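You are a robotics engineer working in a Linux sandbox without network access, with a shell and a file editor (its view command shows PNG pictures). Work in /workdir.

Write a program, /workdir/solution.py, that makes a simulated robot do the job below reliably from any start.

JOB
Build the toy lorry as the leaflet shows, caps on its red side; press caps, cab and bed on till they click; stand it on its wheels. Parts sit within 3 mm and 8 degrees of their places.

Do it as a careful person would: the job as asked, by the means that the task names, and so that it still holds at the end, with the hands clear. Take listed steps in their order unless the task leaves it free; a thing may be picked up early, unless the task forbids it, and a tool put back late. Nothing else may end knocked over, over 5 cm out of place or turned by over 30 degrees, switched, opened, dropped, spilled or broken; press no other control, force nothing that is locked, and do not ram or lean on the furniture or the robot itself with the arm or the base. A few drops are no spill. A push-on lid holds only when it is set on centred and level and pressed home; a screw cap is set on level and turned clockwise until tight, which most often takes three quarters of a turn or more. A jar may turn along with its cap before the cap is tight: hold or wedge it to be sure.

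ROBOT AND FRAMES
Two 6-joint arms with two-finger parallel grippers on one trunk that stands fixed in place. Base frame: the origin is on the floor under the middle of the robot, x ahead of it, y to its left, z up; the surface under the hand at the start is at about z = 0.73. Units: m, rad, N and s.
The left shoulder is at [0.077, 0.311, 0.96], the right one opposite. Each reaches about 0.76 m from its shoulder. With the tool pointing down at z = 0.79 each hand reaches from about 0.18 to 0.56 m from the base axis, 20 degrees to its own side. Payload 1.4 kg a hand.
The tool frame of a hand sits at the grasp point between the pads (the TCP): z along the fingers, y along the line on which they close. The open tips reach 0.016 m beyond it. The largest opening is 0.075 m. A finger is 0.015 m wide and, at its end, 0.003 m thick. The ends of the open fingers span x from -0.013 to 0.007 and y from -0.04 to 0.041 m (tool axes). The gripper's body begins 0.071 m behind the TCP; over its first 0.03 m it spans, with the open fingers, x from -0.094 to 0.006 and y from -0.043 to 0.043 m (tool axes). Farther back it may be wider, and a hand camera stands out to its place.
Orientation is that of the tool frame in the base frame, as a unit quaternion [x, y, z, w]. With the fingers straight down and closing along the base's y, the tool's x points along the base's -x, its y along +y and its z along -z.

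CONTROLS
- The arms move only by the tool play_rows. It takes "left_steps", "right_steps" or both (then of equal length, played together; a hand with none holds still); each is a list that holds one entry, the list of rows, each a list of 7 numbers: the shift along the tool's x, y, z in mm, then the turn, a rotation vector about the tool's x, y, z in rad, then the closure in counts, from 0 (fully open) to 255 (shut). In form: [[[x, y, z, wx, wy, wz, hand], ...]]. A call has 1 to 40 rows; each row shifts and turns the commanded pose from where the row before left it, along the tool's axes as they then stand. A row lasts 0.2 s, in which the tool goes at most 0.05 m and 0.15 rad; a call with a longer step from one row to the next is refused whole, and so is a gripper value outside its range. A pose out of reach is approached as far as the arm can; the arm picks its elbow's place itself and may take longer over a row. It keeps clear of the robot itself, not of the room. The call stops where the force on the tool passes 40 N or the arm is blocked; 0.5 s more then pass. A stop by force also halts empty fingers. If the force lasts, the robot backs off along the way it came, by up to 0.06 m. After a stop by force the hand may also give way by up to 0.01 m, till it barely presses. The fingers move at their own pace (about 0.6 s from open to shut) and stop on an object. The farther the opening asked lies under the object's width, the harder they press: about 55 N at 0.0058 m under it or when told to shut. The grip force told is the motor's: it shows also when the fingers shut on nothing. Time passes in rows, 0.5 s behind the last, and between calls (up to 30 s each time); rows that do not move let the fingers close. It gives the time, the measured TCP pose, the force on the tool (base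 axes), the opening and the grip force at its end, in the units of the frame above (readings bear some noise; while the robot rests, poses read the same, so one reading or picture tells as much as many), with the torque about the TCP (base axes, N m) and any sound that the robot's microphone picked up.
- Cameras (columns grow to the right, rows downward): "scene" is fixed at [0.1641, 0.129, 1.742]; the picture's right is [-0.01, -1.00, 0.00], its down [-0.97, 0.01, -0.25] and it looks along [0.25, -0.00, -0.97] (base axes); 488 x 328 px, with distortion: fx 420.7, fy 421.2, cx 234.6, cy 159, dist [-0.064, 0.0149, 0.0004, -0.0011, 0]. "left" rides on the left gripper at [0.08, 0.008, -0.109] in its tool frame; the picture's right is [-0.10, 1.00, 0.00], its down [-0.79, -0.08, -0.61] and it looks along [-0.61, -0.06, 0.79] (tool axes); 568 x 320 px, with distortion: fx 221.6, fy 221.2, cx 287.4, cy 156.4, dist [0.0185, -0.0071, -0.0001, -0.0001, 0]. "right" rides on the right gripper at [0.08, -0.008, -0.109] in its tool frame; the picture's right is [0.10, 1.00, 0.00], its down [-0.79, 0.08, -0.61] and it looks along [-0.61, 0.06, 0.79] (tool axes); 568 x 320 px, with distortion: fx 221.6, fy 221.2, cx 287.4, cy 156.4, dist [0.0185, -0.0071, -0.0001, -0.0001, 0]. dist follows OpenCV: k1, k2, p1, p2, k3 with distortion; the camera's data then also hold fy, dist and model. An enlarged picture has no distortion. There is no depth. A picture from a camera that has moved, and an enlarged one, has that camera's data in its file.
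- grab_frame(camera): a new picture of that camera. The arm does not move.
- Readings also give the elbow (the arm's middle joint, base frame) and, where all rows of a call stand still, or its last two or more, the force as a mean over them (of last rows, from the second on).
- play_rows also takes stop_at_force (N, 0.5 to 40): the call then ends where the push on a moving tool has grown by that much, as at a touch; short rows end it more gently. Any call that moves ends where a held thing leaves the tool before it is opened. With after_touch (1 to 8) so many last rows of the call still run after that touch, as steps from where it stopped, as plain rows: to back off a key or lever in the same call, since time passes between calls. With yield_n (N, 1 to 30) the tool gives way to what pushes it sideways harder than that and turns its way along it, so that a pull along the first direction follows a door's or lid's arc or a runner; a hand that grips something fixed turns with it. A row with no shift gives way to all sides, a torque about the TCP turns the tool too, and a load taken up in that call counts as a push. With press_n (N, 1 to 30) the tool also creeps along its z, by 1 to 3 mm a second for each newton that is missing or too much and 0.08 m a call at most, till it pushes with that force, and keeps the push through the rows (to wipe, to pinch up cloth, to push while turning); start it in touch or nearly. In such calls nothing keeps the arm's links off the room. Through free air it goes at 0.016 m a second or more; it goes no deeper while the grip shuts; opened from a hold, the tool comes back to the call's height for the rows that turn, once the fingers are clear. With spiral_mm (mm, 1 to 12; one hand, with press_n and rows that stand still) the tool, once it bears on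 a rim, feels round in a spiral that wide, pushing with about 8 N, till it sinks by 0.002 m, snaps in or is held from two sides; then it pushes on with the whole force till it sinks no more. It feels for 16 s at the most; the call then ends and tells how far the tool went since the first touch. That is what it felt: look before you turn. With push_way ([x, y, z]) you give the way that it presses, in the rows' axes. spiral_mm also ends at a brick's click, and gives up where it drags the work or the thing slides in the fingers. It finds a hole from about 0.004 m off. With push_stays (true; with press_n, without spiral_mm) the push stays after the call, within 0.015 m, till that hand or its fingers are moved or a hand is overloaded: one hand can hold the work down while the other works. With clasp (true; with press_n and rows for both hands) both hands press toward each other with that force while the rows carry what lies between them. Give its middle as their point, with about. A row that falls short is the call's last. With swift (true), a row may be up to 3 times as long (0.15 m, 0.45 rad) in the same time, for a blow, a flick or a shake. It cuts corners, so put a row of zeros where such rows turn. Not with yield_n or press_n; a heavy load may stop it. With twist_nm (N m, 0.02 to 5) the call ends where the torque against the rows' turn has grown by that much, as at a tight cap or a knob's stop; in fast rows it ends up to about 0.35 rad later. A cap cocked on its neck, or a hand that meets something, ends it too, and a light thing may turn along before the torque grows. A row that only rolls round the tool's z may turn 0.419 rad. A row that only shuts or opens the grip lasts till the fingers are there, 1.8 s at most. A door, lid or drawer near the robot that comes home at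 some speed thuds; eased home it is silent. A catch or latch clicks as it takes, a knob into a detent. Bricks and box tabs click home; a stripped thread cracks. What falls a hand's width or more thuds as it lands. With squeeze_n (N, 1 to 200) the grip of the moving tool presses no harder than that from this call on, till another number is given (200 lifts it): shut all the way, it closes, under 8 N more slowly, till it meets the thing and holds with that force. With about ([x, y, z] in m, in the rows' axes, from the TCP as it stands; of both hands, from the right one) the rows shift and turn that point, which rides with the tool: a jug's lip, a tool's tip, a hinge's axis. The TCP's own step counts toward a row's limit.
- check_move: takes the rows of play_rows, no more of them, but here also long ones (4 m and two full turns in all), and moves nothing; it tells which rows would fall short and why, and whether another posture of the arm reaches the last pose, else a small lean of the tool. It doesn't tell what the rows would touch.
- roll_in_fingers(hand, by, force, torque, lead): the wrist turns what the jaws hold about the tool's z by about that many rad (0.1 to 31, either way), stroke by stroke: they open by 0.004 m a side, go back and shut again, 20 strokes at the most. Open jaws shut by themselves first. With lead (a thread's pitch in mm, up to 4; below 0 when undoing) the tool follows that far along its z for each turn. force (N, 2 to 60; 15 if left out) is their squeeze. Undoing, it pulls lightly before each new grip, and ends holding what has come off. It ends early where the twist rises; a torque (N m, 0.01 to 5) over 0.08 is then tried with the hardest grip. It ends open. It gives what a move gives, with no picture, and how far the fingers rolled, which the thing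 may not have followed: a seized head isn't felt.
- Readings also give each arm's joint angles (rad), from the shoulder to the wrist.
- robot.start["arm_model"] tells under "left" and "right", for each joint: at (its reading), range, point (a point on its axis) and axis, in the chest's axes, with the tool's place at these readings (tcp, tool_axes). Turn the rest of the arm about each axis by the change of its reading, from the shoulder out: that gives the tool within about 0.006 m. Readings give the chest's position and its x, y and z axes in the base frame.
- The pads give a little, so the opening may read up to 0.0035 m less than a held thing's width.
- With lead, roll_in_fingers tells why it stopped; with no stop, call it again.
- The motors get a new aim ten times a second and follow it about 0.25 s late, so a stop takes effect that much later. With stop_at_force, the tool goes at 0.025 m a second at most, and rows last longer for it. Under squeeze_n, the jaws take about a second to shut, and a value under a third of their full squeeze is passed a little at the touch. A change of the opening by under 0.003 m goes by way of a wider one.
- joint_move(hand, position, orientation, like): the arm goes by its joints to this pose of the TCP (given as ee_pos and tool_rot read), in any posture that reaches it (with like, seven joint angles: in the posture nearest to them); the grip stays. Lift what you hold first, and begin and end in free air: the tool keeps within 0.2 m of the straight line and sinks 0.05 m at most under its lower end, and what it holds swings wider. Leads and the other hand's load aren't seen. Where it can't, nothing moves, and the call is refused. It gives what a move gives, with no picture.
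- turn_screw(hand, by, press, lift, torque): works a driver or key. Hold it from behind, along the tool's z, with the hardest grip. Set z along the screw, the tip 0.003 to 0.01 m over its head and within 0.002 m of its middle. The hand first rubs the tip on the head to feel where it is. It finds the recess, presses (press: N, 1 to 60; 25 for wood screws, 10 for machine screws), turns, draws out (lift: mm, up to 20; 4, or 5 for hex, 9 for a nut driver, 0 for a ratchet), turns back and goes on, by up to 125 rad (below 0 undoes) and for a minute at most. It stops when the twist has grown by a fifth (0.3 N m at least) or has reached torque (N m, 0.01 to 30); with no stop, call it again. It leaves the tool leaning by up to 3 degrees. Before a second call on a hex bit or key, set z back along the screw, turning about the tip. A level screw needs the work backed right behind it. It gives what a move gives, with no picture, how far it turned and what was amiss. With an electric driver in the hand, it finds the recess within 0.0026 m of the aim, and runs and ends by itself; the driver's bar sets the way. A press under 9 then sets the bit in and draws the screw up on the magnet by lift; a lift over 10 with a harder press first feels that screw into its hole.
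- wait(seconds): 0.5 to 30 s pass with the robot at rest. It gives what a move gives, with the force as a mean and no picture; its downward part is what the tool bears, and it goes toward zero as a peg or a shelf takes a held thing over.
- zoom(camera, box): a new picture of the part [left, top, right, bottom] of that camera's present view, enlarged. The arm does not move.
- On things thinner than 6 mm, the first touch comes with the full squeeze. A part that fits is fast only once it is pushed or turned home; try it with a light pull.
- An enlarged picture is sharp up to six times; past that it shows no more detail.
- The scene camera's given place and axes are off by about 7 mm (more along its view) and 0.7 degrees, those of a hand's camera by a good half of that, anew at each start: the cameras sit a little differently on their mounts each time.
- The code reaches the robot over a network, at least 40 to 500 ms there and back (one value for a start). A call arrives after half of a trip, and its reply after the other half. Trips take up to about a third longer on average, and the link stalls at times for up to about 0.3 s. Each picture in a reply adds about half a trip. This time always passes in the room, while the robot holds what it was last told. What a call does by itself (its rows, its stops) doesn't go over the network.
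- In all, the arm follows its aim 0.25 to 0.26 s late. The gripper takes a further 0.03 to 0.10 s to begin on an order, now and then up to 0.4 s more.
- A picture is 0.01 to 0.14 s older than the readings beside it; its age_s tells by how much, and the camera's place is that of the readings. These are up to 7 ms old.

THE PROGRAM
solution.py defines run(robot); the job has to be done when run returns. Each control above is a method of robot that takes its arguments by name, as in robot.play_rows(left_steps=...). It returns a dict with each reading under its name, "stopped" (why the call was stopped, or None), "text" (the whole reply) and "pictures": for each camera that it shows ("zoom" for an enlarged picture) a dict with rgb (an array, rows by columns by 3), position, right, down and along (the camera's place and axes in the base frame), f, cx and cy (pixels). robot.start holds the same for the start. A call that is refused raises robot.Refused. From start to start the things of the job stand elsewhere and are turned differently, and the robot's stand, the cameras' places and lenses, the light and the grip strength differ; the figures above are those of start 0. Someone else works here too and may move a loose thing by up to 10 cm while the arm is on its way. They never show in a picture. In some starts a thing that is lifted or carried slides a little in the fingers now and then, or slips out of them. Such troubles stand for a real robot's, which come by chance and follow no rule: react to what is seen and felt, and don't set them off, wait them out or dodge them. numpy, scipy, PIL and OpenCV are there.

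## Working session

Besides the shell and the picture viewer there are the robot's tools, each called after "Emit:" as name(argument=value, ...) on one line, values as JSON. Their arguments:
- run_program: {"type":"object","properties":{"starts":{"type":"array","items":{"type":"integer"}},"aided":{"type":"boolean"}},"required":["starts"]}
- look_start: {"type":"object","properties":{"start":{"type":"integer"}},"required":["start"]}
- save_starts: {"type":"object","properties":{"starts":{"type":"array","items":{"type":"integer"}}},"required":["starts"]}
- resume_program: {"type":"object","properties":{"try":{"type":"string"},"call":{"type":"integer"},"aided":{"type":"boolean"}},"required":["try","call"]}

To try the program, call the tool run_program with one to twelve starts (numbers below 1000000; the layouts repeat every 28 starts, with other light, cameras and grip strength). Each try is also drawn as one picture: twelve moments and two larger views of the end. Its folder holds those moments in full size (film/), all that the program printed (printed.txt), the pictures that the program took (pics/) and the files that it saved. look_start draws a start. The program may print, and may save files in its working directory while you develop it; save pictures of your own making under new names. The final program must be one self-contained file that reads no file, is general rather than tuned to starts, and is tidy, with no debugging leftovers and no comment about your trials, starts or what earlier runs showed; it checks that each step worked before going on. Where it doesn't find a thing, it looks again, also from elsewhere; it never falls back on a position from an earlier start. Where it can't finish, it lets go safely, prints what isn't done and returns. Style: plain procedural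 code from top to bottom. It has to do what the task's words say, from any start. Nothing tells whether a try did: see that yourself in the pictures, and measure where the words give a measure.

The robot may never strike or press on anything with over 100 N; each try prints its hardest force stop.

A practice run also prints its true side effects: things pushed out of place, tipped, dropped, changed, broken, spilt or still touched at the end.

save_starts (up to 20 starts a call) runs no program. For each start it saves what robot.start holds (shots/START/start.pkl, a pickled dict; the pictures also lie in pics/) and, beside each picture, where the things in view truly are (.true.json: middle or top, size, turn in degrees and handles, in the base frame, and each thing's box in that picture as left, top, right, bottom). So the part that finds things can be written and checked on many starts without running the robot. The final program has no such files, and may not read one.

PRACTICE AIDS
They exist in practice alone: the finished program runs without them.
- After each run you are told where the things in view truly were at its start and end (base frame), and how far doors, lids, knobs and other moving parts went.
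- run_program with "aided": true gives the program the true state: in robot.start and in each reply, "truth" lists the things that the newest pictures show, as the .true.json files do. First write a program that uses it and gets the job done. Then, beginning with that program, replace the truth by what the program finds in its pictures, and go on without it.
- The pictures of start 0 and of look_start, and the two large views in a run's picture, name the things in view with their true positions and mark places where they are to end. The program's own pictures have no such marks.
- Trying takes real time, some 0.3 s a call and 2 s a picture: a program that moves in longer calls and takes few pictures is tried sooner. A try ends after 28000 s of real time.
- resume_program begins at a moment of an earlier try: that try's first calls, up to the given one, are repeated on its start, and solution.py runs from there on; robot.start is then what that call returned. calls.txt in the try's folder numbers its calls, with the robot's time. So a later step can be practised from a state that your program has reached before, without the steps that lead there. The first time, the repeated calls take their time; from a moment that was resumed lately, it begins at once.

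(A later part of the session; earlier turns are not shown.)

```bash
cd /workdir && cat src/80_handling.py src/90_run.py
```

```text
# ---------------------------------------------------------------- taking and putting

SEARCH = np.array([0, 0, 1.5, -1.5, 3, -3]) * MM
PRESSES = (7, 11, 16, 22)
AXLE_TIPS_Z = TABLE_Z + JIG_TOP + AXLE_LENGTH
SEATED, ROLLED, SWAYED = spread(0.3, (0.5, 0.5, 0)), spread((4, 4, 0), (0, 0, 1)), spread(0, (0.4, 0.4, 0))


def stand_off(w, arm, T):
    """Travels to the pose from which the hand goes in and to which it comes back, and looks round."""
    travel(w, arm, joints_toward(arm, T))
    arm.way_back = [T]
    look_round(w, arm)


def back_out(w, arm):
    glide(w, arm, *arm.way_back)
    arm.way_back = []


def need_room(arm, scene, T, opening):
    q = joints_toward(arm, T)
    if strain(arm, q) + crowding(scene, arm, q, hand_spheres(round(opening / MM))) == np.inf:
        raise Setback("the hand has no room to go in")


def come_in(w, arm, aim, about, height):
    """Brings the tool to this height over aim(), looks at about() and gives the things seen."""
    glide(w, arm, shifted(aim(), height * UP))
    return measure_all(w, picture(w, arm, about()))


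def settle(w, arm, goal, tolerance):
    """Corrects the tool's pose until it is at the goal. The height counts half."""
    for _ in range(4):
        if norm(difference(goal, where(arm)) * (1, 1, 0.5, 0.03, 0.03, 0.04)) > tolerance:
            glide(w, arm, goal)


def take_hold(w, arm, thing, grip):
    """Shuts the fingers, which centre the thing and turn it square to them."""
    set_opening(w, arm, 0)
    if not 0.9 * grip.width - 2.5 * MM < arm.opening < grip.width + 2 * MM:
        loosen(w, thing, lying_spread(thing.kind, where(thing)) / 10)
        raise Setback(f"the fingers missed the {thing.kind}")
    hand_over(w, thing, arm)
    loosen(w, thing, spread((0.3, 10, 0.3), (10, 0.7, 10)))
    bound = [1, 3, 5]
    weight = np.diag(spread(0.2, 0.3)[bound]**-2)
    miss = difference(inverse(grip.T), thing.T)[bound]
    learn(w, np.eye(len(w.P))[rows_of(w, thing)[bound]], weight, weight @ miss)
    arm.width = grip.width


def check_on(w, arm, thing, shown=False):
    """Looks closely at a thing that is to be taken. True once it has shown; it is lost if its place is empty."""
    if thing in w.things:
        view = picture(w, arm, corners_of(thing, where(thing)))
        if thing in measure_all(w, view):
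            return True
        if (shown and thing.kind == "spacer") or not is_gone(w, view, thing, colour_masks(view)[thing.kind]):
            return shown
    lose(w, thing, "is not where it was")


def works_loose(w, arm):
    """Lifts the held thing by little steps till it is free. Where it binds, the arm goes slack and tries anew."""
    start, risen = where(arm), 0
    for _ in range(10):
        glide(w, arm, shifted(start, (risen + 7 * MM) * UP))
        if height_above(arm, start) < risen + 2.5 * MM:
            push_down(w, arm, 0)
        risen = height_above(arm, start)
        if risen > 15 * MM:
            return True
    return False


def pick(w, arm, thing, grip):
    def aim():
        return where(thing) @ grip.entry

    call_on(w, arm)
    _, stance = plan_pick(arm, thing, grip, scene_at(w, arm, thing))
    arm.failed.append(stance.T)
    thing.T = thing.T @ stance.item
    clear, far = way_out(aim(), height_of(thing))
    lift = norm(clear)
    if base_of(w, thing) is w.jig and not children(w, thing):
        lift = AXLE_TIPS_Z - corners_of(thing, where(thing))[:, 2].min()
    set_opening(w, arm, grip.opening)
    stand_off(w, arm, shifted(aim(), far))
    shown = check_on(w, arm, thing)
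    need_room(arm, scene_at(w, arm, thing), aim(), arm.opening)
    for step in [(clear + far) / 2, clear] if is_level(aim()) else [clear]:
        glide(w, arm, shifted(aim(), step))
        shown = check_on(w, arm, thing, shown)
    if not shown:
        lose(w, thing, "does not show under the fingers")
    arm.way_back.insert(0, shifted(aim(), clear))
    glide(w, arm, shifted(aim(), 5 * MM * clear / norm(clear)))
    for tolerance in (1.5 * MM, 2.2 * MM):
        check_on(w, arm, thing, shown)
        settle(w, arm, aim(), tolerance)
    if norm(difference(aim(), where(arm))[:3]) > 7 * MM:
        arm.failed += 3 * [stance.T]
        raise Setback(f"the hand does not get to the {thing.kind}")
    parent = thing.parent
    take_hold(w, arm, thing, grip)
    raised = shifted(where(arm), (lift + 15 * MM) * UP)
    if parent is not w.table and not works_loose(w, arm):
        hand_over(w, thing, parent)
        raise Setback(f"the {thing.kind} binds")
    arm.failed.pop()
    arm.way_back = [raised]
    back_out(w, arm)
    measure_all(w, picture(w, arm, corners_of(thing, where(thing))))


def height_above(arm, T):
    return where(arm)[2, 3] - T[2, 3]


def has_clicked(w):
    return "snap" in w.heard or "click" in w.heard


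def press_home(w, arm, home, rise):
    """Presses harder and harder until there is a click, as long as the part is neither on a rim nor beside its seat."""
    for force in PRESSES:
        if has_clicked(w):
            break
        push_down(w, arm, force)
        if not -3 * MM < height_above(arm, home) < rise - 3.5 * MM:
            break
    push_down(w, arm, 0)
    return has_clicked(w)


def need_lorry(w, place, seen):
    """The lorry rolls easily: where it is along its length shows by the parts on its chassis."""
    if place.parent.kind == "chassis" and not any(thing.parent is place.parent for thing in seen):
        lose(w, place.parent, "is not where it stood")


def enter(w, arm, aim, about, place, seen):
    """Lowers the held part onto the axle or the pegs. If it bears on their ends, tries again close by."""
    for offset in SEARCH:
        need_lorry(w, place, seen + come_in(w, arm, aim, about, place.rise + 22 * MM))
        seen = [thing for height in (11, 5) for thing in come_in(w, arm, aim, about, place.rise + height * MM)]
        if children(w, arm)[0] not in seen:
            continue
        sight = camera_pose(arm)[:3, 2] * (1, 1, 0)
        least_sure = 2 * where(w.jig)[:3, 0] if place.kind == "chassis" else sight / norm(sight)
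        goal = shifted(aim(), offset * least_sure)
        settle(w, arm, shifted(goal, (place.rise + 4 * MM) * UP), 1.2 * MM)
        glide(w, arm, *[shifted(goal, (place.rise - depth * MM) * UP) for depth in (-1, 10.5)])
        if place.clicks:
            is_on = press_home(w, arm, goal, place.rise)
        else:
            if height_above(arm, goal) < place.rise - 2.5 * MM:
                glide(w, arm, shifted(goal, (place.rise - 17 * MM) * UP))
            is_on = height_above(arm, goal) < place.rise - 7 * MM
        for thing in [place.parent] if place.parent.kind != "jig" else w.axles:
            loosen(w, thing, ROLLED if thing.kind == "chassis" else SWAYED)
        if is_on:
            return
        seen = come_in(w, arm, aim, about, place.rise + LOOK_HEIGHT) if place.parent.kind == "chassis" else []
    raise Setback(f"the {place.kind} does not go on")


def put(w, arm, thing, place):
    def aim():
        return where(place.parent) @ stance.item @ inverse(thing.T)

    def about():
        return np.vstack([corners_of(thing, T) for T in (where(thing), where(place.parent) @ stance.item)])

    base, opening = base_of(w, place.parent), wide_enough(arm.width, RELEASE_OPENING)
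    held = Record(T=inverse(thing.T), width=arm.width)
    _, stance = plan_put(arm, place, held, obstacles(w, arm, ROOM_TO_WORK, [base]), 12 * MM * (base is w.table))
    if stance is None:
        raise Setback(f"the {thing.kind} lies badly in the fingers")
    arm.failed.append(stance.T)
    stand_off(w, arm, shifted(aim(), (place.rise + LOOK_HEIGHT) * UP))
    seen = measure_all(w, picture(w, arm, about()))
    need_room(arm, obstacles(w, arm, ROOM_TO_WORK, [base]), shifted(aim(), stance.low * UP), opening)
    if base is w.table:
        for height in (22 * MM, 0):
            come_in(w, arm, aim, about, place.rise + height)
        glide(w, arm, shifted(aim(), -4 * MM * UP))
    else:
        w.heard, w.brought = "", stance.item
        enter(w, arm, aim, about, place, seen)
        if not place.clicks:
            glide(w, arm, shifted(aim(), stance.low * UP))
    seat(w, thing, place.parent, stance.item, spread((4, 4, 0.3), (0.3, 0.3, 3)) if base is w.table else SEATED)
    push_down(w, arm, 0)
    rise = max(place.rise - stance.low, height_of(thing))
    arm.way_back = [shifted(where(arm), step) for step in way_out(where(arm), rise)]
    set_opening(w, arm, opening)
    back_out(w, arm)
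    arm.failed.pop()


def free_hand(w):
    """After a setback: takes the hand back out the way it came, and puts what it holds on the table."""
    arm = w.busy
    if arm.way_back:
        push_down(w, arm, 0)
        if not children(w, arm):
            set_opening(w, arm, wide_enough(arm.opening, RELEASE_OPENING))
        back_out(w, arm)
    for thing in children(w, arm):
        w.brought = None
        spots = [(cost + 10 * (1 - T[2, 2]), T)
                 for around in STOPS for cost, T in free_spots(w, thing, w.rests[thing.kind], around)]
        put(w, arm, thing, place_on_table(w, thing, spots))


# ---------------------------------------------------------------- the steps of the leaflet

STACK = (("wheel", 0), ("spacer", 14), ("chassis", 28), ("spacer", 72), ("wheel", 86), ("cap", 101.5))
STANDING = pose((0, 0, 15.5 * MM))
ATTEMPTS, MOST_MOVES = 8, 6


def carry_out(w, move):
    pick(w, move.arm, move.thing, move.grip)
    put(w, move.arm, move.thing, move.place)


def bring_near(w):
    """Parts that the growing stack would put out of reach are first laid where they are easy to take."""
    for thing in loose(w, "wheel") + loose(w, "spacer") + loose(w, "cap"):
        later = functools.partial(cost_when_built, w, thing)
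        for _ in range(MOST_MOVES):
            if thing not in w.things or not is_sure(thing) or later() < EASY:
                break
            move = next_move(w, [thing], functools.partial(plan_stop, w, thing, w.rests[thing.kind][:1], later))
            if move.cost == np.inf:
                break
            carry_out(w, move)


def parts_left(w, kind):
    return PARTS[kind] - sum(thing.kind == kind and thing.parent is not w.table for thing in w.things)


def turns_up_loose(w, kind):
    """Whether more parts of the kind lie on the table than should be left."""
    search(w, kind, parts_left(w, kind) + 1)
    return sum(map(is_sure, loose(w, kind))) > parts_left(w, kind)


def part_at(w, place):
    """The part that is where one was last brought to this place, or near there. None if there is none."""
    if w.brought is None:
        return None
    there = [thing for thing in children(w, place.parent)
             if thing.kind == place.kind and norm(thing.T[:3, 3] - w.brought[:3, 3]) < 30 * MM]
    thing = there[0] if there else add_thing(w, place.kind, place.parent, w.brought, SEATED)
    if place.clicks and has_clicked(w):
        measure_all(w, picture(w, w.busy, corners_of(thing, where(thing))))
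        return thing
    for doubt in (spread(0, 0), spread((7, 7, 10), (4, 4, 0))):
        loosen(w, thing, doubt)
        if look_for(w, thing):
            return thing
    if there:
        seat(w, thing, place.parent, w.brought, SEATED)
        if not turns_up_loose(w, place.kind):
            return thing
    drop_thing(w, thing)
    w.brought = None
    return None


def fit_part(w, place):
    """Brings a part to the place, with such moves before as that takes, and checks that it is home."""
    for _ in range(MOST_MOVES):
        there = part_at(w, place)
        if there and (has_clicked(w) if place.clicks else norm(there.T[:3, 3] - w.brought[:3, 3]) < 3.5 * MM):
            return
        things = [there] if there else find(w, place.kind)
        move = next_move(w, things, functools.partial(plan_route, w, things, place))
        if move.cost == np.inf:
            for thing in loose(w, place.kind):
                thing.seen = 0
            search(w, place.kind, parts_left(w, place.kind))
            raise Setback(f"no hand can bring a {place.kind} to its place")
        carry_out(w, move)
    raise Setback(f"the {place.kind} does not get home")


def fit_on_axle(w, kind, number, height):
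    fit_part(w, place_on_axle(kind, w.axles[number], height))


def fit_chassis(w, height):
    fit_part(w, place_for_chassis(w.jig, height))
    w.stacked = w.brought


def model_lorry(w, chassis):
    """From now on the wheels and caps go with the chassis, which hangs in the play of their bores when it stands."""
    for thing in [thing for thing in w.things if thing.kind in ROUND or thing.parent is chassis]:
        if thing in w.things:
            drop_thing(w, thing)
    play = spread((0.4, 1.2, 0.3 if is_standing(w, chassis) else 3), (1.5, 0, 1.5))
    for x, (kind, height) in itertools.product((-AXLE_X, AXLE_X), STACK):
        if kind != "chassis":
            hang = (1.5 if kind == "wheel" else 0.5) * MM
            add_thing(w, kind, chassis, pose((x, (50 - height) * MM, AXLE_HEIGHT + hang), turn_x(np.pi / 2)), play)
    for kind in w.on_deck:
        add_thing(w, kind, chassis, place_on_deck(kind, chassis).poses[0][1], SEATED)
    w.rests["chassis"] = [STANDING]


def is_standing(w, chassis):
    return chassis.parent is w.table and chassis.T[2, 2] > 0.98


def shows_as_lorry(w, chassis):
    """Whether the chassis shows where it should be, and a wheel with it."""
    model_lorry(w, chassis)
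    return look_for(w, chassis) and any(part.seen for part in children(w, chassis) if part.kind == "wheel")


def find_lorry(w):
    """The lorry's chassis: where it is known to be, else on the jig, else somewhere on the table."""
    for thing in w.things:
        if thing.kind == "chassis" and children(w, thing):
            return thing
    on_jig = [thing for thing in children(w, w.jig) if thing.kind == "chassis"]
    chassis = on_jig[0] if on_jig else add_thing(w, "chassis", w.jig, w.stacked, spread(1, 0.5))
    while not shows_as_lorry(w, chassis):
        drop_thing(w, chassis)
        if chassis.parent is w.table:
            raise Setback("the lorry is not to be seen")
        chassis = find(w, "chassis")[0]
    return chassis


def stand_lorry(w):
    """Stands the lorry on its wheels, if it isn't, where the cab and the bed are easy to bring. Gives its chassis."""
    def cost_of_deck():
        return sum(min(plan_move(w, thing, place_on_deck(kind, chassis)).cost, HARD) / 4
                   for kind in ("cab", "bed") for thing in loose(w, kind)[:1])

    chassis = find_lorry(w)
    if not is_standing(w, chassis):
        move = next_move(w, [chassis], functools.partial(plan_stop, w, chassis, [STANDING], cost_of_deck))
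        if move.cost == np.inf:
            raise Setback("no hand can lift the lorry")
        carry_out(w, move)
        if move.thing is not chassis:
            return stand_lorry(w)
        if not shows_as_lorry(w, chassis):
            lose(w, chassis, "does not stand where it was put")
    return chassis


def fit_on_deck(w, kind):
    fit_part(w, place_on_deck(kind, stand_lorry(w)))
    w.on_deck.append(kind)


def clear_hands(w):
    for arm in w.arms.values():
        park(w, arm)


def leaflet_steps():
    steps = [("find the jig and the parts", survey), ("bring the far parts near", bring_near)]
    for layer, (kind, height) in enumerate(STACK, 1):
        if kind == "chassis":
            steps.append(("put the chassis on the axles", fit_chassis, height * MM))
        else:
            steps += [(f"put a {kind} on axle {number + 1} (layer {layer})", fit_on_axle, kind, number, height * MM)
                      for number in (0, 1)]
    steps.append(("stand the lorry on its wheels", stand_lorry))
    return steps + [(f"press the {kind} on", fit_on_deck, kind) for kind in ("cab", "bed")]


def persist(w, step, *details):
    """Does a step. After a setback it frees the hand and tries again."""
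    w.brought, w.heard = None, ""
    for arm in w.arms.values():
        arm.failed = []
    for _ in range(ATTEMPTS):
        try:
            free_hand(w)
            step(w, *details)
            return True
        except Exception as trouble:
            print(f"Setback: {trouble}.")
    return False


def new_world(robot):
    w = Record(robot=robot, things=[], arms={}, heard="", on_deck=[], last_seen={},
               rests={kind: [resting(kind, np.eye(3))] for kind in [*PARTS, "jig"]})
    at_rest = robot.wait(seconds=2)
    for number, hand in enumerate(HANDS):
        lens, tool = robot.grab_frame(camera=hand)["pictures"][hand], reading_pose(at_rest, hand)
        q = joint_angles(hand, tool)
        w.busy = w.arms[hand] = Record(
            kind="arm", hand=hand, x=np.zeros(PER_ARM), rows=PER_ARM * number + np.arange(PER_ARM), q=q, aim=q,
            way=np.zeros(6), load=0, adrift=False, way_back=[], closure=0, lens=lens, gains=np.ones(3),
            mount=inverse(tool) @ picture_pose(lens))
    start_filter(w)
    take_readings(w, at_rest)
    w.table = add_thing(w, "table", None, pose((0, 0, TABLE_Z)), spread(0, 0))
    add_thing(w, "stand", None, np.eye(4), spread(0, 0))
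    return w


def run(robot):
    w, steps = new_world(robot), leaflet_steps()
    while steps and persist(w, *steps[0][1:]):
        steps.pop(0)
    if not persist(w, clear_hands):
        steps.append(("take the hands clear",))
    if steps:
        print("Not done: " + "; ".join(step[0] for step in steps) + ".")
    else:
        print("The lorry is built and stands on its wheels.")
```

```bash
cd /workdir && cat src/40_vision.py src/65_survey.py
```

```text
# ---------------------------------------------------------------- measuring in pictures

CUES = {"dark": ("dark", "grey"), "steel": ("dark", "light")}


def tone_of(tone, rgb):
    """A number that is higher on a shape of that tone than around it."""
    r, g, b = rgb[..., 0], rgb[..., 1], rgb[..., 2]
    if tone in ("dark", "light"):
        return (-0.5 if tone == "dark" else 0.5) * np.log((r + g + b) / 3 + 12)
    if tone == "grey":
        return -abs(tone_of("wood", rgb))
    more, less = {"yellow": (g, b), "wood": (r, b), "red": (r, g), "blue": (b, r)}[tone]
    return (more - less) / (more + less + 20)


def pixels(view, points):
    return points[..., :2] / points[..., 2:] * view.f + view.centre


def rays(view, uv):
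    uv = np.asarray(uv, float)
    return np.concatenate([(uv - view.centre) / view.f, np.ones(uv.shape[:-1] + (1,))], -1)


def on_level(view, uv, z):
    """Where the sight lines through these pixels meet the level z, in the base frame."""
    C = camera_pose(view.arm)
    along = rays(view, uv) @ C[:3, :3].T
    return C[:3, 3] + along * (z - C[2, 3]) / np.minimum(along[..., 2:], -1e-3)


def in_view(view, uv, margin):
    return np.all((uv > margin) & (uv < np.array(view.rgb.shape[1::-1]) - 1 - margin), axis=-1)


def colours(view, uv):
    grid = uv.reshape(len(uv), -1, 2).astype(np.float32)
    return cv2.remap(view.rgb, grid, None, cv2.INTER_LINEAR, borderMode=cv2.BORDER_REPLICATE).reshape(*uv.shape[:-1], 3)


def solids_in_view(w, view, but):
    """The planes, in the camera's frame, of all that may hide the thing `but`."""
    to_camera = inverse(camera_pose(view.arm))
    bodies = [(where(t), t.shapes, 0.3 * MM) for t in w.things if t is not but]
    if but.kind != "fingertips":
        bodies.append((where(view.arm), gripper_shapes(view.opening), 0.6 * MM))
    return [s.planes @ inverse(to_camera @ T) - [0, 0, 0, margin]
            for T, shapes, margin in bodies for s in shapes if s.planes is not None]


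def crossed(points, planes, reach=0.993):
    """Which sight lines pass through the convex solid before reach times the way to the points."""
    slope = points @ planes[:, :3].T
    meet = -planes[:, 3] / np.where(abs(slope) < 1e-12, 1e-12, slope)
    enter = np.where(slope < 0, meet, 0).max(1, initial=0)
    return enter < np.where(slope >= 0, meet, reach).min(1, initial=reach)


def shape_outline(view, s, M):
    """Points on the outline of one shape at the pose M in the camera's frame, and outward normals in the picture."""
    corners = apply(M, s.points)
    if corners[:, 2].min() < 0.01:
        return None
    if s.facing is not None and M[:3, :3] @ s.facing @ corners.mean(0) > -0.15 * norm(corners.mean(0)):
        return None
    uv = pixels(view, corners)
    order = cv2.convexHull(uv.astype(np.float32), returnPoints=False).ravel()
    ahead = np.roll(order, -1)
    side = uv[ahead] - uv[order]
    ends = np.cumsum(norm(side))
    if s.facing is not None and ends[-1] < 30:
        return None
    count = int(np.clip(ends[-1] / 4, 12, 240))
    along = (np.arange(count) + 0.5) * ends[-1] / count
    k = np.searchsorted(ends, along)
    share = (1 - (ends[k] - along) / norm(side[k]))[:, None]
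    near, far = corners[order[k]], corners[ahead[k]]
    share = share * near[:, 2:] / (share * near[:, 2:] + (1 - share) * far[:, 2:])
    points = near + share * (far - near)
    normals = side[k][:, ::-1] * [1, -1] / norm(side[k])[:, None]
    outward = np.c_[normals, -np.sum(normals * points[:, :2], 1) / points[:, 2]]
    return points + s.rounding * outward / norm(outward)[:, None], normals


def outline(view, thing, M, solids):
    """The visible outline: points, normals and which shape each belongs to; and the share that is visible."""
    found, total = [], 0
    own = [(s, s.planes @ inverse(M)) for s in thing.shapes if s.planes is not None]
    for number, s in enumerate(thing.shapes):
        drawn = s.tone and shape_outline(view, s, M)
        if not drawn:
            continue
        points, normals = drawn
        beside = [rays(view, pixels(view, points) + k * normals) * points[:, 2:] for k in (-2, 2)]
        keep = np.ones(len(points), bool)
        for other, planes in own:
            if other is not s and s.facing is None:
                keep &= ~crossed(beside[1], planes, 9)
        total += keep.sum()
        keep &= in_view(view, pixels(view, points), 4)
        for planes in solids:
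            keep &= ~crossed(beside[1], planes) & ~crossed(beside[0], planes, 0.97)
        found.append((points[keep], normals[keep], np.full(keep.sum(), number)))
    if not found:
        return np.zeros((0, 3)), np.zeros((0, 2)), np.zeros(0, int), 0.0
    points, normals, numbers = (np.concatenate(part) for part in zip(*found))
    return points, normals, numbers, len(points) / max(total, 1)


def edge_profiles(view, thing, points, normals, numbers, reach):
    """Across each outline point, from -reach to reach pixels: how like its edge it looks, and the colour slope."""
    across = np.arange(-reach - 2, reach + 3)[:, None, None] * normals[:, None, None]
    along = np.array([-1.5, 0, 1.5])[:, None] * (normals[:, ::-1] * [1, -1])[:, None, None]
    rgb = colours(view, pixels(view, points)[:, None, None] + across + along).mean(2)
    score = np.zeros((len(points), 2 * reach + 1))
    for number in np.unique(numbers):
        tone, own = thing.shapes[number].tone, numbers == number
        level = np.array([tone_of(cue, rgb[own]) for cue in CUES.get(tone, [tone])])
        score[own] = (level[..., :-4] + 2 * level[..., 1:-3] - 2 * level[..., 3:-1] - level[..., 4:]).max(0) / 3
    slope = norm(rgb[:, 3:-1] - rgb[:, 1:-3])
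    return np.maximum(score, 0) / (abs(score) + 0.08), slope


def best_shift(score, normals, reach):
    """The shift in the picture that lays the most outline points on edges."""
    steps = np.arange(-reach, reach + 1)
    shifts = np.stack(np.meshgrid(steps, steps), -1).reshape(-1, 2)
    shifts = shifts[norm(shifts) <= reach]
    places = np.rint(shifts @ normals.T).astype(int) + reach
    total = score[np.arange(len(normals)), places].mean(1) * (1 - 0.15 * (norm(shifts) / reach)**2)
    return shifts[total.argmax()]


def nearest_edges(score, slope, expected, width):
    """For each outline point the offset of its edge, to a fraction of a pixel, and the edge's strength."""
    reach = score.shape[1] // 2
    offsets, rows = np.arange(-reach, reach + 1), np.arange(len(score))
    peak = (score * np.exp(-0.5 * ((offsets - expected[:, None]) / width)**2)).argmax(1)
    strength = score[rows, peak]
    peak = np.where(abs(offsets - offsets[peak, None]) <= 1, slope * (score + 0.1), -1)[:, 1:-1].argmax(1) + 1
    before, top, after = (slope[rows, peak + k] for k in (-1, 0, 1))
    fraction = 0.5 * (before - after) / np.minimum(before + after - 2 * top, -1e-6)
    return offsets[peak] + np.clip(fraction, -1, 1), strength


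def edge_equations(view, thing, M, points, normals, numbers):
    """How each edge offset changes with a step of M, and with a bias in the size of its shape."""
    along = np.c_[normals, -np.sum(normals * points[:, :2], 1) / points[:, 2]] * view.f / points[:, 2:]
    return np.hstack([along, np.cross(points - M[:3, 3], along), np.eye(len(thing.shapes))[numbers]])


def fit(w, view, thing, start=None, reach=None):
    """Fits a thing's outline to the picture, from its estimated pose or from start. None if it is hidden."""
    C = camera_pose(view.arm)
    expected = inverse(C) @ where(thing)
    M = expected if start is None else inverse(C) @ start
    J = np.linalg.solve(to_twist(where(thing)[:3, 3], C[:3, :3]), twists(w, thing) - camera_twists(w, view.arm))
    noise = spread(0.1 + 0.25 * norm(M[:3, 3]) / MM / view.f, 0.12)**2
    doubt = J @ w.P @ J.T + np.diag(noise)
    if reach is None:
        reach = 3 + 3 * view.f * np.sqrt(np.trace(doubt[:3, :3])) / norm(M[:3, 3])
    solids = solids_in_view(w, view, thing)
    prior = np.eye(6 + len(thing.shapes)) / (0.5**2 + (0.1 * MM * view.f / norm(M[:3, 3]))**2)
    prior[:6, :6] = np.linalg.inv(doubt)
    for width in (None, 4, 2.5, 1.5, 1.5):
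        points, normals, numbers, share = outline(view, thing, M, solids)
        if len(points) < 8:
            return None
        span = int(2 * width + 1 if width else np.clip(reach, 4, 45))
        score, slope = edge_profiles(view, thing, points, normals, numbers, span)
        guess = np.zeros(len(points)) if width else normals @ best_shift(score, normals, span)
        width = width or np.clip(span / 4, 2, 6)
        offsets, strength = nearest_edges(score, slope, guess, width)
        A = edge_equations(view, thing, M, points, normals, numbers)
        gone = np.r_[difference(M, expected), np.zeros(len(thing.shapes))]
        for _ in range(4):
            trust = strength**2 / (1 + ((offsets - guess) / (0.5 * width))**2)**2 / 0.45**2
            step = np.linalg.solve(A.T * trust @ A + prior, A.T @ (trust * offsets) - prior @ gone)
            guess = A @ step
        linear_about, M = M, nudged(M, step[:6])
    H, pull = A.T * trust @ A, A.T @ (trust * offsets)
    blend = H[:6, 6:] @ np.linalg.inv(H[6:, 6:] + prior[6:, 6:])
    weight = H[:6, :6] - blend @ H[6:, :6]
    pull = pull[:6] - blend @ pull[6:] + weight @ difference(linear_about, expected)
    soften = np.linalg.inv(np.eye(6) + weight * noise)
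    agree = (abs(offsets - guess) < 1.2) & (strength > 0.3)
    moved = difference(M, expected)
    return Record(J=J, weight=soften @ weight, pull=soften @ pull, pose=C @ M, share=share, count=len(agree),
                  agreeing=agree.sum(), support=agree.mean(), merit=2 * agree.sum() - len(agree),
                  surprise=np.sqrt(moved @ prior[:6, :6] @ moved),
                  contrast=np.percentile(strength[numbers == numbers[0]], 25))


def accept(w, thing, found):
    learn(w, found.J, found.weight, found.pull)
    thing.seen, thing.missed = thing.seen + 1, 0


# ---------------------------------------------------------------- looking round

NEAR_LOOK, FAR_LOOK = (0.1, 1.8, 1.42), (0.55, 1.15, 1.42)
FIRST_LOOKS = [(12, NEAR_LOOK, 0), (-22, NEAR_LOOK, 0)] + [(swing, FAR_LOOK, 0) for swing in (-55, -28, -2, 24)]
FURTHER_LOOKS = [(swing, FAR_LOOK, roll) for swing in (-42, -15, 12) for roll in (-80, 80)] + [
    (swing, NEAR_LOOK, roll) for swing in (-45, 0, 40) for roll in (-70, 70)]


def look_posture(arm, look):
    swing, reach, roll = look
    return np.r_[swing * DEG * OUTWARD[arm.hand], reach, 0, roll * DEG]


def call_on(w, arm):
    """Parks the other arm, so that this one has the table to itself."""
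    for other in w.arms.values():
        if other is not arm:
            park(w, other)
    w.busy = arm


def look_from(w, arm, look):
    call_on(w, arm)
    set_opening(w, arm, 0)
    travel(w, arm, look_posture(arm, look))


def looks_toward(w, point):
    """All looks of both arms, those first that have this point well in view above the fingers."""
    def off_middle(option):
        arm, look = option
        seen = apply(inverse(tool_pose(arm.hand, look_posture(arm, look)) @ arm.mount), point)
        return norm(seen[:2] + (0, 0.35 * seen[2])) + 0.3 * abs(seen[2] - 0.25) + 0.05 * (arm is not w.busy)

    return sorted(itertools.product(w.arms.values(), FIRST_LOOKS + FURTHER_LOOKS), key=off_middle)


def surroundings(points, margin):
    return np.vstack([points + step for step in np.r_[np.eye(3), -np.eye(3)] * margin])


def look_for(w, thing):
    """Whether the thing shows plainly where it should be, seen from where the hand is or else from elsewhere."""
    for option in [None] + looks_toward(w, where(thing)[:3, 3])[:4]:
        if option:
            look_from(w, *option)
        view = picture(w, w.busy, surroundings(corners_of(thing, where(thing)), play_of(w, thing)))
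        if (thing.kind == "chassis" or share_in_view(w, view, thing) > 0.55) and thing in measure_all(w, view):
            return True
    return False


def is_sure(thing):
    """One glimpse may be of a shadow; of the cab and the chassis it also has to be sure which end is the front."""
    return thing.seen > 2 and (thing.kind not in ("cab", "chassis") or thing.direction > 12)


def is_as_expected(w, view):
    """Where several known things are in view, at least one of them shows in its place."""
    due = [thing for thing in w.things if thing.seen > 2 and share_in_view(w, view, thing) > 0.6]
    return len(due) < 2 or any(is_good(fit(w, view, thing), 0.8) for thing in due)


def look_round(w, arm, about=None):
    """Takes in what is in view, and looks closely at parts that have hardly been seen so far."""
    for _ in range(8):
        view = picture(w, arm, about)
        if is_as_expected(w, view):
            break
    notice(w, view)
    for thing in [thing for kind in PARTS for thing in loose(w, kind) if thing.seen < 3]:
        if share_in_view(w, view, thing) > 0.5:
            thing.seen += 1
            if not measure(w, picture(w, arm, corners_of(thing, where(thing))), thing):
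                drop_thing(w, thing)


def search(w, kind, count):
    """Looks over the table until so many parts of the kind are sure: first where one was seen, and round the jig."""
    for thing in loose(w, kind):
        if not is_sure(thing):
            w.last_seen[kind] = spot_under(thing)
    square = np.array([(x, y, 0) for x in (-0.1, 0.1) for y in (-0.1, 0.1)])
    for arm, look in looks_toward(w, w.last_seen.setdefault(kind, spot_under(w.jig))):
        for spot in (None, w.last_seen[kind], spot_under(w.jig)):
            if sum(map(is_sure, loose(w, kind))) >= count:
                return
            if spot is None:
                look_from(w, arm, look)
            look_round(w, arm, None if spot is None else square + spot)


def find(w, kind):
    search(w, kind, 1)
    if not loose(w, kind):
        raise Setback(f"no {kind} is to be seen")
    return [thing for thing in loose(w, kind) if is_sure(thing)] or loose(w, kind)


def learn_camera(w, arm):
    """Finds the camera's seat from a look at the open fingers."""
    tips = np.array([(7, y, z) for y in (-55, 55) for z in (24, -30)]) * MM
    set_opening(w, arm, FULL_OPENING)
    for look in FIRST_LOOKS:
        travel(w, arm, look_posture(arm, look))
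        if find_fingertips(w, picture(w, arm, apply(where(arm), tips))):
            return
    raise Setback(f"the {arm.hand} camera does not show the fingers")


def survey(w):
    """Looks over the whole table with both hands and finds the jig and the parts."""
    views = []
    for thing in children(w, w.table):
        drop_thing(w, thing)
    for arm in w.arms.values():
        call_on(w, arm)
        learn_camera(w, arm)
    for looks in (FIRST_LOOKS, FURTHER_LOOKS):
        for arm in sorted(w.arms.values(), key=lambda arm: arm is not w.busy):
            for look in looks:
                look_from(w, arm, look)
                views.append(picture(w, arm))
            balance_colours(w, arm, [view for view in views if view.arm is arm])
        if read_survey(w, views):
            kit = [thing for thing in children(w, w.table) if thing.seen > 2]
            w.bench = ConvexHull(np.vstack([corners_of(thing, where(thing)) for thing in kit])[:, :2]).equations
            if not all(axle.seen or look_for(w, axle) for axle in w.axles):
                raise Setback("the jig shows without its axles")
            for kind, count in PARTS.items():
                search(w, kind, count)
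            return
    raise Setback("the jig is not to be seen")
```

```bash
cd /workdir && cat src/60_looking.py; cat v/ed.py
```

```text
# ---------------------------------------------------------------- finding things

PLAINEST_FIRST = ("wheel", "jig", "cab", "bed", "chassis", "axle", "cap", "spacer")


def picture_pose(shot):
    return pose(shot["position"], Rotation.from_matrix(np.c_[shot["right"], shot["down"], shot["along"]]).as_matrix())


def picture(w, arm, about=None):
    """A view from the arm's camera, enlarged on the given points."""
    size = np.array(arm.lens["rgb"].shape[1::-1], float)
    corner, span = np.zeros(2), size
    if about is not None:
        seen = apply(inverse(camera_pose(arm)), about)
        uv = seen[:, :2] / np.maximum(seen[:, 2:], 0.01) * arm.lens["f"] + (arm.lens["cx"], arm.lens["cy"])
        low, high = np.clip(uv.min(0), 0, size), np.clip(uv.max(0), 0, size)
        span = size * np.clip(max((high - low + 24) / size), 0.2, 1)
        corner = np.clip((low + high - span) / 2, 0, size - span)
    box = np.r_[corner, np.minimum(corner + span, size)].round(1).tolist()
    reply = w.robot.zoom(camera=arm.hand, box=box)
    listen(w, reply)
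    shot = reply["pictures"]["zoom"]
    note_joints(w, arm, joint_angles(arm.hand, picture_pose(shot) @ inverse(arm.mount)))
    return Record(arm=arm, q=arm.q, rgb=(shot["rgb"] * arm.gains).astype(np.float32), f=shot["f"],
                  centre=np.array([shot["cx"], shot["cy"]]) - 0.5, opening=arm.opening)


def balance_colours(w, arm, views):
    """Takes the camera's colour cast out of these views and all later ones: the table's middle is grey."""
    spots = np.array(list(itertools.product(np.arange(0.33, 0.58, 0.01), np.arange(-0.2, 0.2, 0.01), [TABLE_Z])))
    samples = []
    for view in views:
        note_joints(w, arm, view.q)
        uv = pixels(view, apply(inverse(camera_pose(arm)), spots))
        columns, rows = uv[in_view(view, uv, 4)].astype(int).T
        samples += list(view.rgb[rows, columns][~covered_by(view, [])[rows, columns]] + 1)
    gains = 1 / np.median(samples / np.mean(samples, 1, keepdims=True), 0)
    arm.gains = arm.gains * gains
    for view in views:
        view.rgb *= gains


def best_fit(w, view, thing, starts, reach=None):
    """The best of the fits from several starting poses, fitted once more."""
    fits = [found for found in (fit(w, view, thing, start, reach) for start in starts) if found]
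    return fit(w, view, thing, max(fits, key=lambda found: found.merit).pose, 4) if fits else None


def find_fingertips(w, view):
    """Learns from a view of the open fingers how the camera sits on the hand."""
    tips = add_thing(w, "fingertips", view.arm, np.eye(4), spread(0.3, 0.2))
    tips.shapes = [finger_slab(slices, side, view.opening, tone)
                   for side in (-1, 1) for slices, tone in ((FINGER[:3], "dark"), (FINGER[2:5], None))]
    along = camera_pose(view.arm)[:3, 2]
    found = best_fit(w, view, tips, [shifted(where(tips), depth * MM * along) for depth in range(-21, 22, 7)], 45)
    good = found is not None and found.support > 0.7
    if good:
        accept(w, tips, found)
    drop_thing(w, tips)
    return good


def colour_masks(view):
    rgb = cv2.GaussianBlur(view.rgb, (0, 0), 0.6)
    red, yellow, level = tone_of("red", rgb), tone_of("yellow", rgb), rgb.mean(2)
    around = cv2.medianBlur(np.clip(level, 0, 255).astype(np.uint8), 41)
    wood = (red > 0.045) & (yellow > 0.02) & (yellow < 0.3)
    pale = cv2.blur(yellow - red, (3, 3)) > 0.04
    return {"wheel": yellow > 0.3, "cab": red + yellow < -0.14, "bed": yellow > 0.3, "chassis": wood & pale,
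            "jig": wood & ~pale & (red < 0.22), "cap": red > 0.22, "spacer": (level < 0.62 * around) & (red < 0.12)}


def hull_in_picture(view, points):
    return cv2.convexHull(pixels(view, points).astype(np.float32))


def covered_by(view, things):
    """The pixels that these things and the hand itself take up."""
    mask = np.zeros(view.rgb.shape[:2], np.uint8)
    to_camera = inverse(camera_pose(view.arm))
    for T, shapes in [(where(view.arm), gripper_shapes(view.opening))] + [(where(t), t.shapes) for t in things]:
        for points in (apply(to_camera @ T, s.points) for s in shapes):
            if points[:, 2].min() > 0.005:
                cv2.fillConvexPoly(mask, np.rint(hull_in_picture(view, points)).astype(np.int32), 1)
    return cv2.dilate(mask, np.ones((5, 5))) > 0


def resting(kind, R):
    """The pose on the table, with its middle over the origin, of a part that is turned by R."""
    points = np.vstack([s.points for s in SHAPES[kind] if s.tone]) @ R.T
    return pose(np.r_[-(points.max(0) + points.min(0))[:2] / 2, -points[:, 2].min()], R)


def coloured_points(kind):
    """The corners of that part of a thing which shows in its colour mask."""
    return np.vstack([s.points for s in SHAPES[kind][kind == "wheel":] if s.tone])


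def guesses(view, kind, blob, rests):
    """Poses at which a part of this kind would look like the blob (a convex hull in the picture), best first."""
    to_camera, area = inverse(camera_pose(view.arm)), cv2.contourArea(blob)
    points, found = coloured_points(kind), []

    def under_middle(hull, level):
        m = cv2.moments(hull)
        return on_level(view, (m["m10"] / m["m00"], m["m01"] / m["m00"]), level) * (1, 1, 0)

    for rest in (shifted(rest, TABLE_Z * UP) for rest in rests):
        level = apply(rest, points)[:, 2].mean()
        middle = under_middle(blob, level)
        for yaw in [0] if kind in ROUND and abs(rest[2, 2]) > 0.9 else np.arange(0, 360, 10) * DEG:
            T = pose(middle, turn_z(yaw)) @ rest
            if apply(to_camera @ T, points)[:, 2].min() < 0.02:
                break
            hull = hull_in_picture(view, apply(to_camera @ T, points))
            if not 0.3 < area / cv2.contourArea(hull) < 3:
                break
            T = shifted(T, middle - under_middle(hull, level))
            hull = hull_in_picture(view, apply(to_camera @ T, points))
            shared = cv2.intersectConvexConvex(hull, blob)[0]
            found.append((shared / (area + cv2.contourArea(hull) - shared), T))
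    return [T for overlap, T in sorted(found, key=lambda guess: -guess[0]) if overlap > 0.5]


def blobs(w, view, mask, farthest):
    """Convex hulls of the patches in the mask that may be something on the open table."""
    to_camera = inverse(camera_pose(view.arm))
    screens = [s.planes @ inverse(to_camera @ where(t)) for t in w.things if t.kind in ("stand", "leaflet")
               for s in t.shapes if s.planes is not None]
    grey = abs(tone_of("wood", view.rgb)) < 0.07
    for contour in cv2.findContours(mask.astype(np.uint8), cv2.RETR_EXTERNAL, cv2.CHAIN_APPROX_SIMPLE)[0]:
        corners = contour.reshape(-1, 1, 2) + np.array([(-0.5, 0), (0.5, 0), (0, -0.5), (0, 0.5)])
        hull = cv2.convexHull(corners.reshape(-1, 2).astype(np.float32))
        x, y, wide, high = cv2.boundingRect(contour)
        place = on_level(view, [(x + wide / 2, y + high / 2)], TABLE_Z)
        sight = place[0] - camera_pose(view.arm)[:3, 3]
        if (7 < cv2.contourArea(hull) < 1.8 * mask[y:y + high, x:x + wide].sum()
                and place[0, 0] > 0.1 and norm(place[0, :2]) < farthest and -sight[2] > 0.3 * norm(sight)
                and grey[max(y - 8, 0):y + high + 8, max(x - 8, 0):x + wide + 8].mean() > 0.15
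                and not any(crossed(apply(to_camera, place), planes)[0] for planes in screens)):
            yield hull


def is_good(found, support=0.65):
    return found is not None and found.support > support and found.surprise < 5


def measure(w, view, thing):
    """Fits a known thing where it should be. True if it is there."""
    found = fit(w, view, thing)
    if found is None or (found.share < 0.3 and (thing.kind not in ("chassis", "axle") or found.count < 16)):
        return False
    if not is_good(found):
        found = fit(w, view, thing, found.pose, 5) or found
    is_held, is_small = thing.parent.kind == "arm", thing.kind in ("spacer", "cap")
    if thing.kind == "chassis" and thing.parent.kind != "jig" and 0.5 < found.support < 0.93:
        found = after_shove(w, view, thing, found)
    if is_held and (found.support < (0.55 if is_small else 0.85) or found.surprise > 3):
        found = after_slide(w, view, thing, found, 2 if is_small else 10)
    elif found.support > 0.8 and found.surprise > 4:
        found = after_nudge(w, view, thing, found)
    if thing.kind in ("cab", "chassis") and thing.parent is w.table and not children(w, thing):
        found = facing_right_way(w, view, thing, found)
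    if not is_good(found, 0.55 if is_held else 0.65):
        return False
    accept(w, thing, found)
    return True


def after_shove(w, view, thing, found):
    """Tries whether a long thing is farther off along its length than a fit reaches, and gives the fit that holds."""
    before = w.P.copy()
    loosen(w, thing, spread((25, 0, 0), 0), thing.T[:3, :3])
    shoved = best_fit(w, view, thing, [found.pose @ pose((x * MM, 0, 0)) for x in range(-42, 43, 7)], 10)
    if is_good(shoved, max(found.support + 0.05, 0.8)) and shoved.agreeing > found.agreeing + 5:
        return shoved
    w.P = before
    return found


def after_slide(w, view, thing, found, degrees):
    """Tries whether a held thing has slid in the fingers, and gives the fit that holds."""
    before = w.P.copy()
    loosen(w, thing, spread((4, 0.3, 4), (1, degrees, 1)))
    slid = best_fit(w, view, thing, [where(thing) @ pose(R=turn_y(a * degrees * DEG)) for a in (0, -0.8, 0.8)])
    if is_good(slid) and (found.surprise > 3 or slid.support > found.support + 0.1):
        return slid
    w.P = before
    return found


def after_nudge(w, view, thing, found):
    """Tries whether a thing that shows beside its place was nudged, or the arm is off; gives the fit that holds."""
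    before, rows, base = w.P.copy(), view.arm.rows[PASSING], base_of(w, thing)
    w.P[rows, rows] += (2 * PASSING_SPREAD)**2
    if base.kind != "jig" and base.parent is w.table:
        loosen(w, base, lying_spread(base.kind, base.T) / 10)
    again = fit(w, view, thing, found.pose, 4)
    if is_good(again, 0.8):
        return again
    w.P = before
    return found


def stripe_seen(view, T):
    """Above zero where the red stripe shows on a chassis at the pose T, below zero where it should but doesn't."""
    M = inverse(camera_pose(view.arm)) @ T
    points = apply(M, [(x, -CHASSIS_WIDTH / 2, AXLE_HEIGHT) for x in np.linspace(-35 * MM, 35 * MM, 15)])
    high = 12 * MM * view.f * (M[:3, 1] @ points[7]) / norm(points[7])**2
    if high < 2.5 or points[:, 2].min() < 0.01:
        return 0
    uv = pixels(view, points)
    rgb = colours(view, uv[None])[0]
    return np.sign(tone_of("red", rgb) - 0.2)[in_view(view, uv, 2) & (tone_of("wood", rgb) > 0.12)].sum()


def facing_right_way(w, view, thing, found):
    """Weighs which end is the front, turns the thing round if it is the other one, and gives the fit that holds."""
    half_turn = pose(R=turn_z(np.pi))
    thing.T = thing.T @ half_turn
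    other = fit(w, view, thing, found.pose @ half_turn, 5)
    if other and (is_good(found) or is_good(other)):
        stripe = stripe_seen(view, found.pose) - stripe_seen(view, other.pose)
        thing.direction += found.merit - other.merit if thing.kind == "cab" else stripe
    if thing.direction < 0:
        thing.direction = -thing.direction
        return other
    thing.T = thing.T @ half_turn
    return found


def share_in_view(w, view, thing):
    return outline(view, thing, inverse(camera_pose(view.arm)) @ where(thing), solids_in_view(w, view, thing))[3]


def is_gone(w, view, thing, mask):
    """Whether the thing's place is in plain view and shows hardly any of its colour."""
    if share_in_view(w, view, thing) < 0.7:
        return False
    M = inverse(camera_pose(view.arm)) @ where(thing)
    hull = hull_in_picture(view, apply(M, coloured_points(thing.kind)))
    place = cv2.fillConvexPoly(np.zeros(mask.shape, np.uint8), np.rint(hull).astype(np.int32), 1)
    near = cv2.dilate(place, np.ones((7, 7))) > 0
    return place.sum() > 25 and mask[near].sum() < 0.2 * place.sum()


def take_in(w, view, kind, starts, unseen):
    """Fits a part to a blob: a known one that may be there, or else a new one. Gives the thing, or None."""
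    on_table = inverse(where(w.table)) @ starts[0]
    thing = add_thing(w, kind, w.table, on_table, lying_spread(kind, on_table))
    found = best_fit(w, view, thing, starts, 8)
    if found is not None:
        thing.T = nudged(thing.T, difference(found.pose, where(thing)) * (lying_spread(kind, on_table) > 10 * MM))
        found = fit(w, view, thing, found.pose, 4)
    if not is_good(found, 0.72) or found.share < 0.6 or (kind == "spacer" and found.contrast < 0.55):
        drop_thing(w, thing)
        return None
    thing.shapes = []
    for known in [other for other in loose(w, kind) if other in unseen]:
        apart = norm(found.pose[:2, 3] - where(known)[:2, 3])
        again = fit(w, view, known, pose(found.pose[:3, 3], where(known)[:3, :3]), 8) if apart < 0.06 else None
        if is_good(again):
            accept(w, known, again)
            drop_thing(w, thing)
            return known
        if apart < WIDTH[kind] and not children(w, known):
            thing.seen = known.seen
            drop_thing(w, known)
    thing.shapes = SHAPES[kind]
    found = fit(w, view, thing, found.pose, 4) or found
    accept(w, thing, found)
    return thing


def measure_all(w, view):
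    """Measures the known things in a view, the held and the plainest first, and gives those that are there."""
    note_joints(w, view.arm, view.q)
    things = [thing for kind in PLAINEST_FIRST for thing in w.things if thing.kind == kind]
    return [thing for thing in sorted(things, key=lambda t: t.parent is not view.arm) if measure(w, view, thing)]


def notice(w, view, kinds=PARTS, farthest=0.92):
    """Measures the known things in a view and takes in the parts that no known thing explains."""
    seen = measure_all(w, view)
    unseen = [t for t in children(w, w.table) if t.kind in PLAINEST_FIRST and t not in seen and not children(w, t)]
    masks = colour_masks(view)
    for kind in kinds:
        present = [t for t in w.things if t.kind in PLAINEST_FIRST and t not in unseen]
        for blob in blobs(w, view, masks[kind] & ~covered_by(view, present), farthest):
            starts = guesses(view, kind, blob, w.rests[kind])[:4]
            thing = starts and take_in(w, view, kind, starts, unseen)
            unseen = [other for other in unseen if other is not thing]
    for thing in unseen:
        if thing.kind in PARTS and thing in loose(w, thing.kind) and is_gone(w, view, thing, masks[thing.kind]):
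            thing.missed += 1
            if thing.missed >= min(thing.seen, 2):
                w.last_seen[thing.kind] = spot_under(thing)
                drop_thing(w, thing)


def find_leaflet(w, views):
    """The leaflet stands behind the jig: tries its light sheet at all places there."""
    edges = [(x, 0, 0, 1) for x in range(-200, 201, 25)] + [(side * 210, y, -side, 0) for side in (-1, 1)
                                                           for y in range(20, 200, 25)]
    pairs = np.array([[(x + k * dx, y + k * dy, 0) for k in (9, -9)] for x, y, dx, dy in edges]) * MM
    behind = where(w.jig) @ pose(R=turn_z(0 if where(w.jig)[:2, 1] @ where(w.jig)[:2, 3] > 0 else np.pi))
    places = [behind @ pose((x * MM, y * MM, 0), turn_z(yaw * DEG) @ turn_x(LEAFLET_SLOPE))
              for x in range(-240, 241, 15) for y in range(40, 280, 8) for yaw in range(-15, 16, 3)]
    points = np.array([apply(T, pairs) for T in places], np.float32)
    score = np.zeros(len(places))
    for view in views:
        note_joints(w, view.arm, view.q)
        light = np.where(covered_by(view, []), np.nan, tone_of("light", view.rgb)).astype(np.float32)
        seen = apply(inverse(camera_pose(view.arm)).astype(np.float32), points).reshape(len(places), -1, 3)
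        uv = np.where(seen[..., 2:] > 0.02, pixels(view, seen), -9).astype(np.float32)
        level = cv2.remap(light, uv, None, cv2.INTER_NEAREST, borderValue=np.nan)
        score += np.nansum(np.clip(level[:, ::2] - level[:, 1::2], -0.15, 0.15), 1)
    add_thing(w, "leaflet", w.table, inverse(where(w.table)) @ places[score.argmax()], spread(0, 0))


def read_survey(w, views):
    """Finds the big parts first, which shows where the jig and the leaflet are, and then all the rest."""
    for view in views:
        notice(w, view, ("wheel", "cab", "bed", "chassis", "jig"), farthest=0.75)
    jigs = sorted(loose(w, "jig"), key=lambda thing: thing.seen)
    if not jigs:
        return False
    w.jig = jigs.pop()
    for thing in jigs:
        drop_thing(w, thing)
    w.axles = [add_thing(w, "axle", w.jig, pose((x, 0, JIG_TOP)), spread((0.3, 0.3, 0.1), (0.2, 0.2, 0)))
               for x in (-AXLE_X, AXLE_X)]
    find_leaflet(w, views)
    for view in views:
        notice(w, view)
    return True
import sys
def edit(name,*pairs):
    p='/workdir/src/'+name; s=open(p).read()
    for a,b in zip(pairs[::2],pairs[1::2]):
        assert s.count(a)==1,(name,s.count(a),a)
        s=s.replace(a,b)
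    open(p,'w').write(s)
def swap(name,start,end,new):
    """Replaces from the line that begins with start up to (not including) the one that begins with end."""
    p='/workdir/src/'+name; s=open(p).read()
    assert s.count('\n'+start)==1,(start,s.count('\n'+start))
    i=s.index('\n'+start)+1; j=s.index('\n'+end,i)+1 if end else len(s)
    open(p,'w').write(s[:i]+new+s[j:])
```

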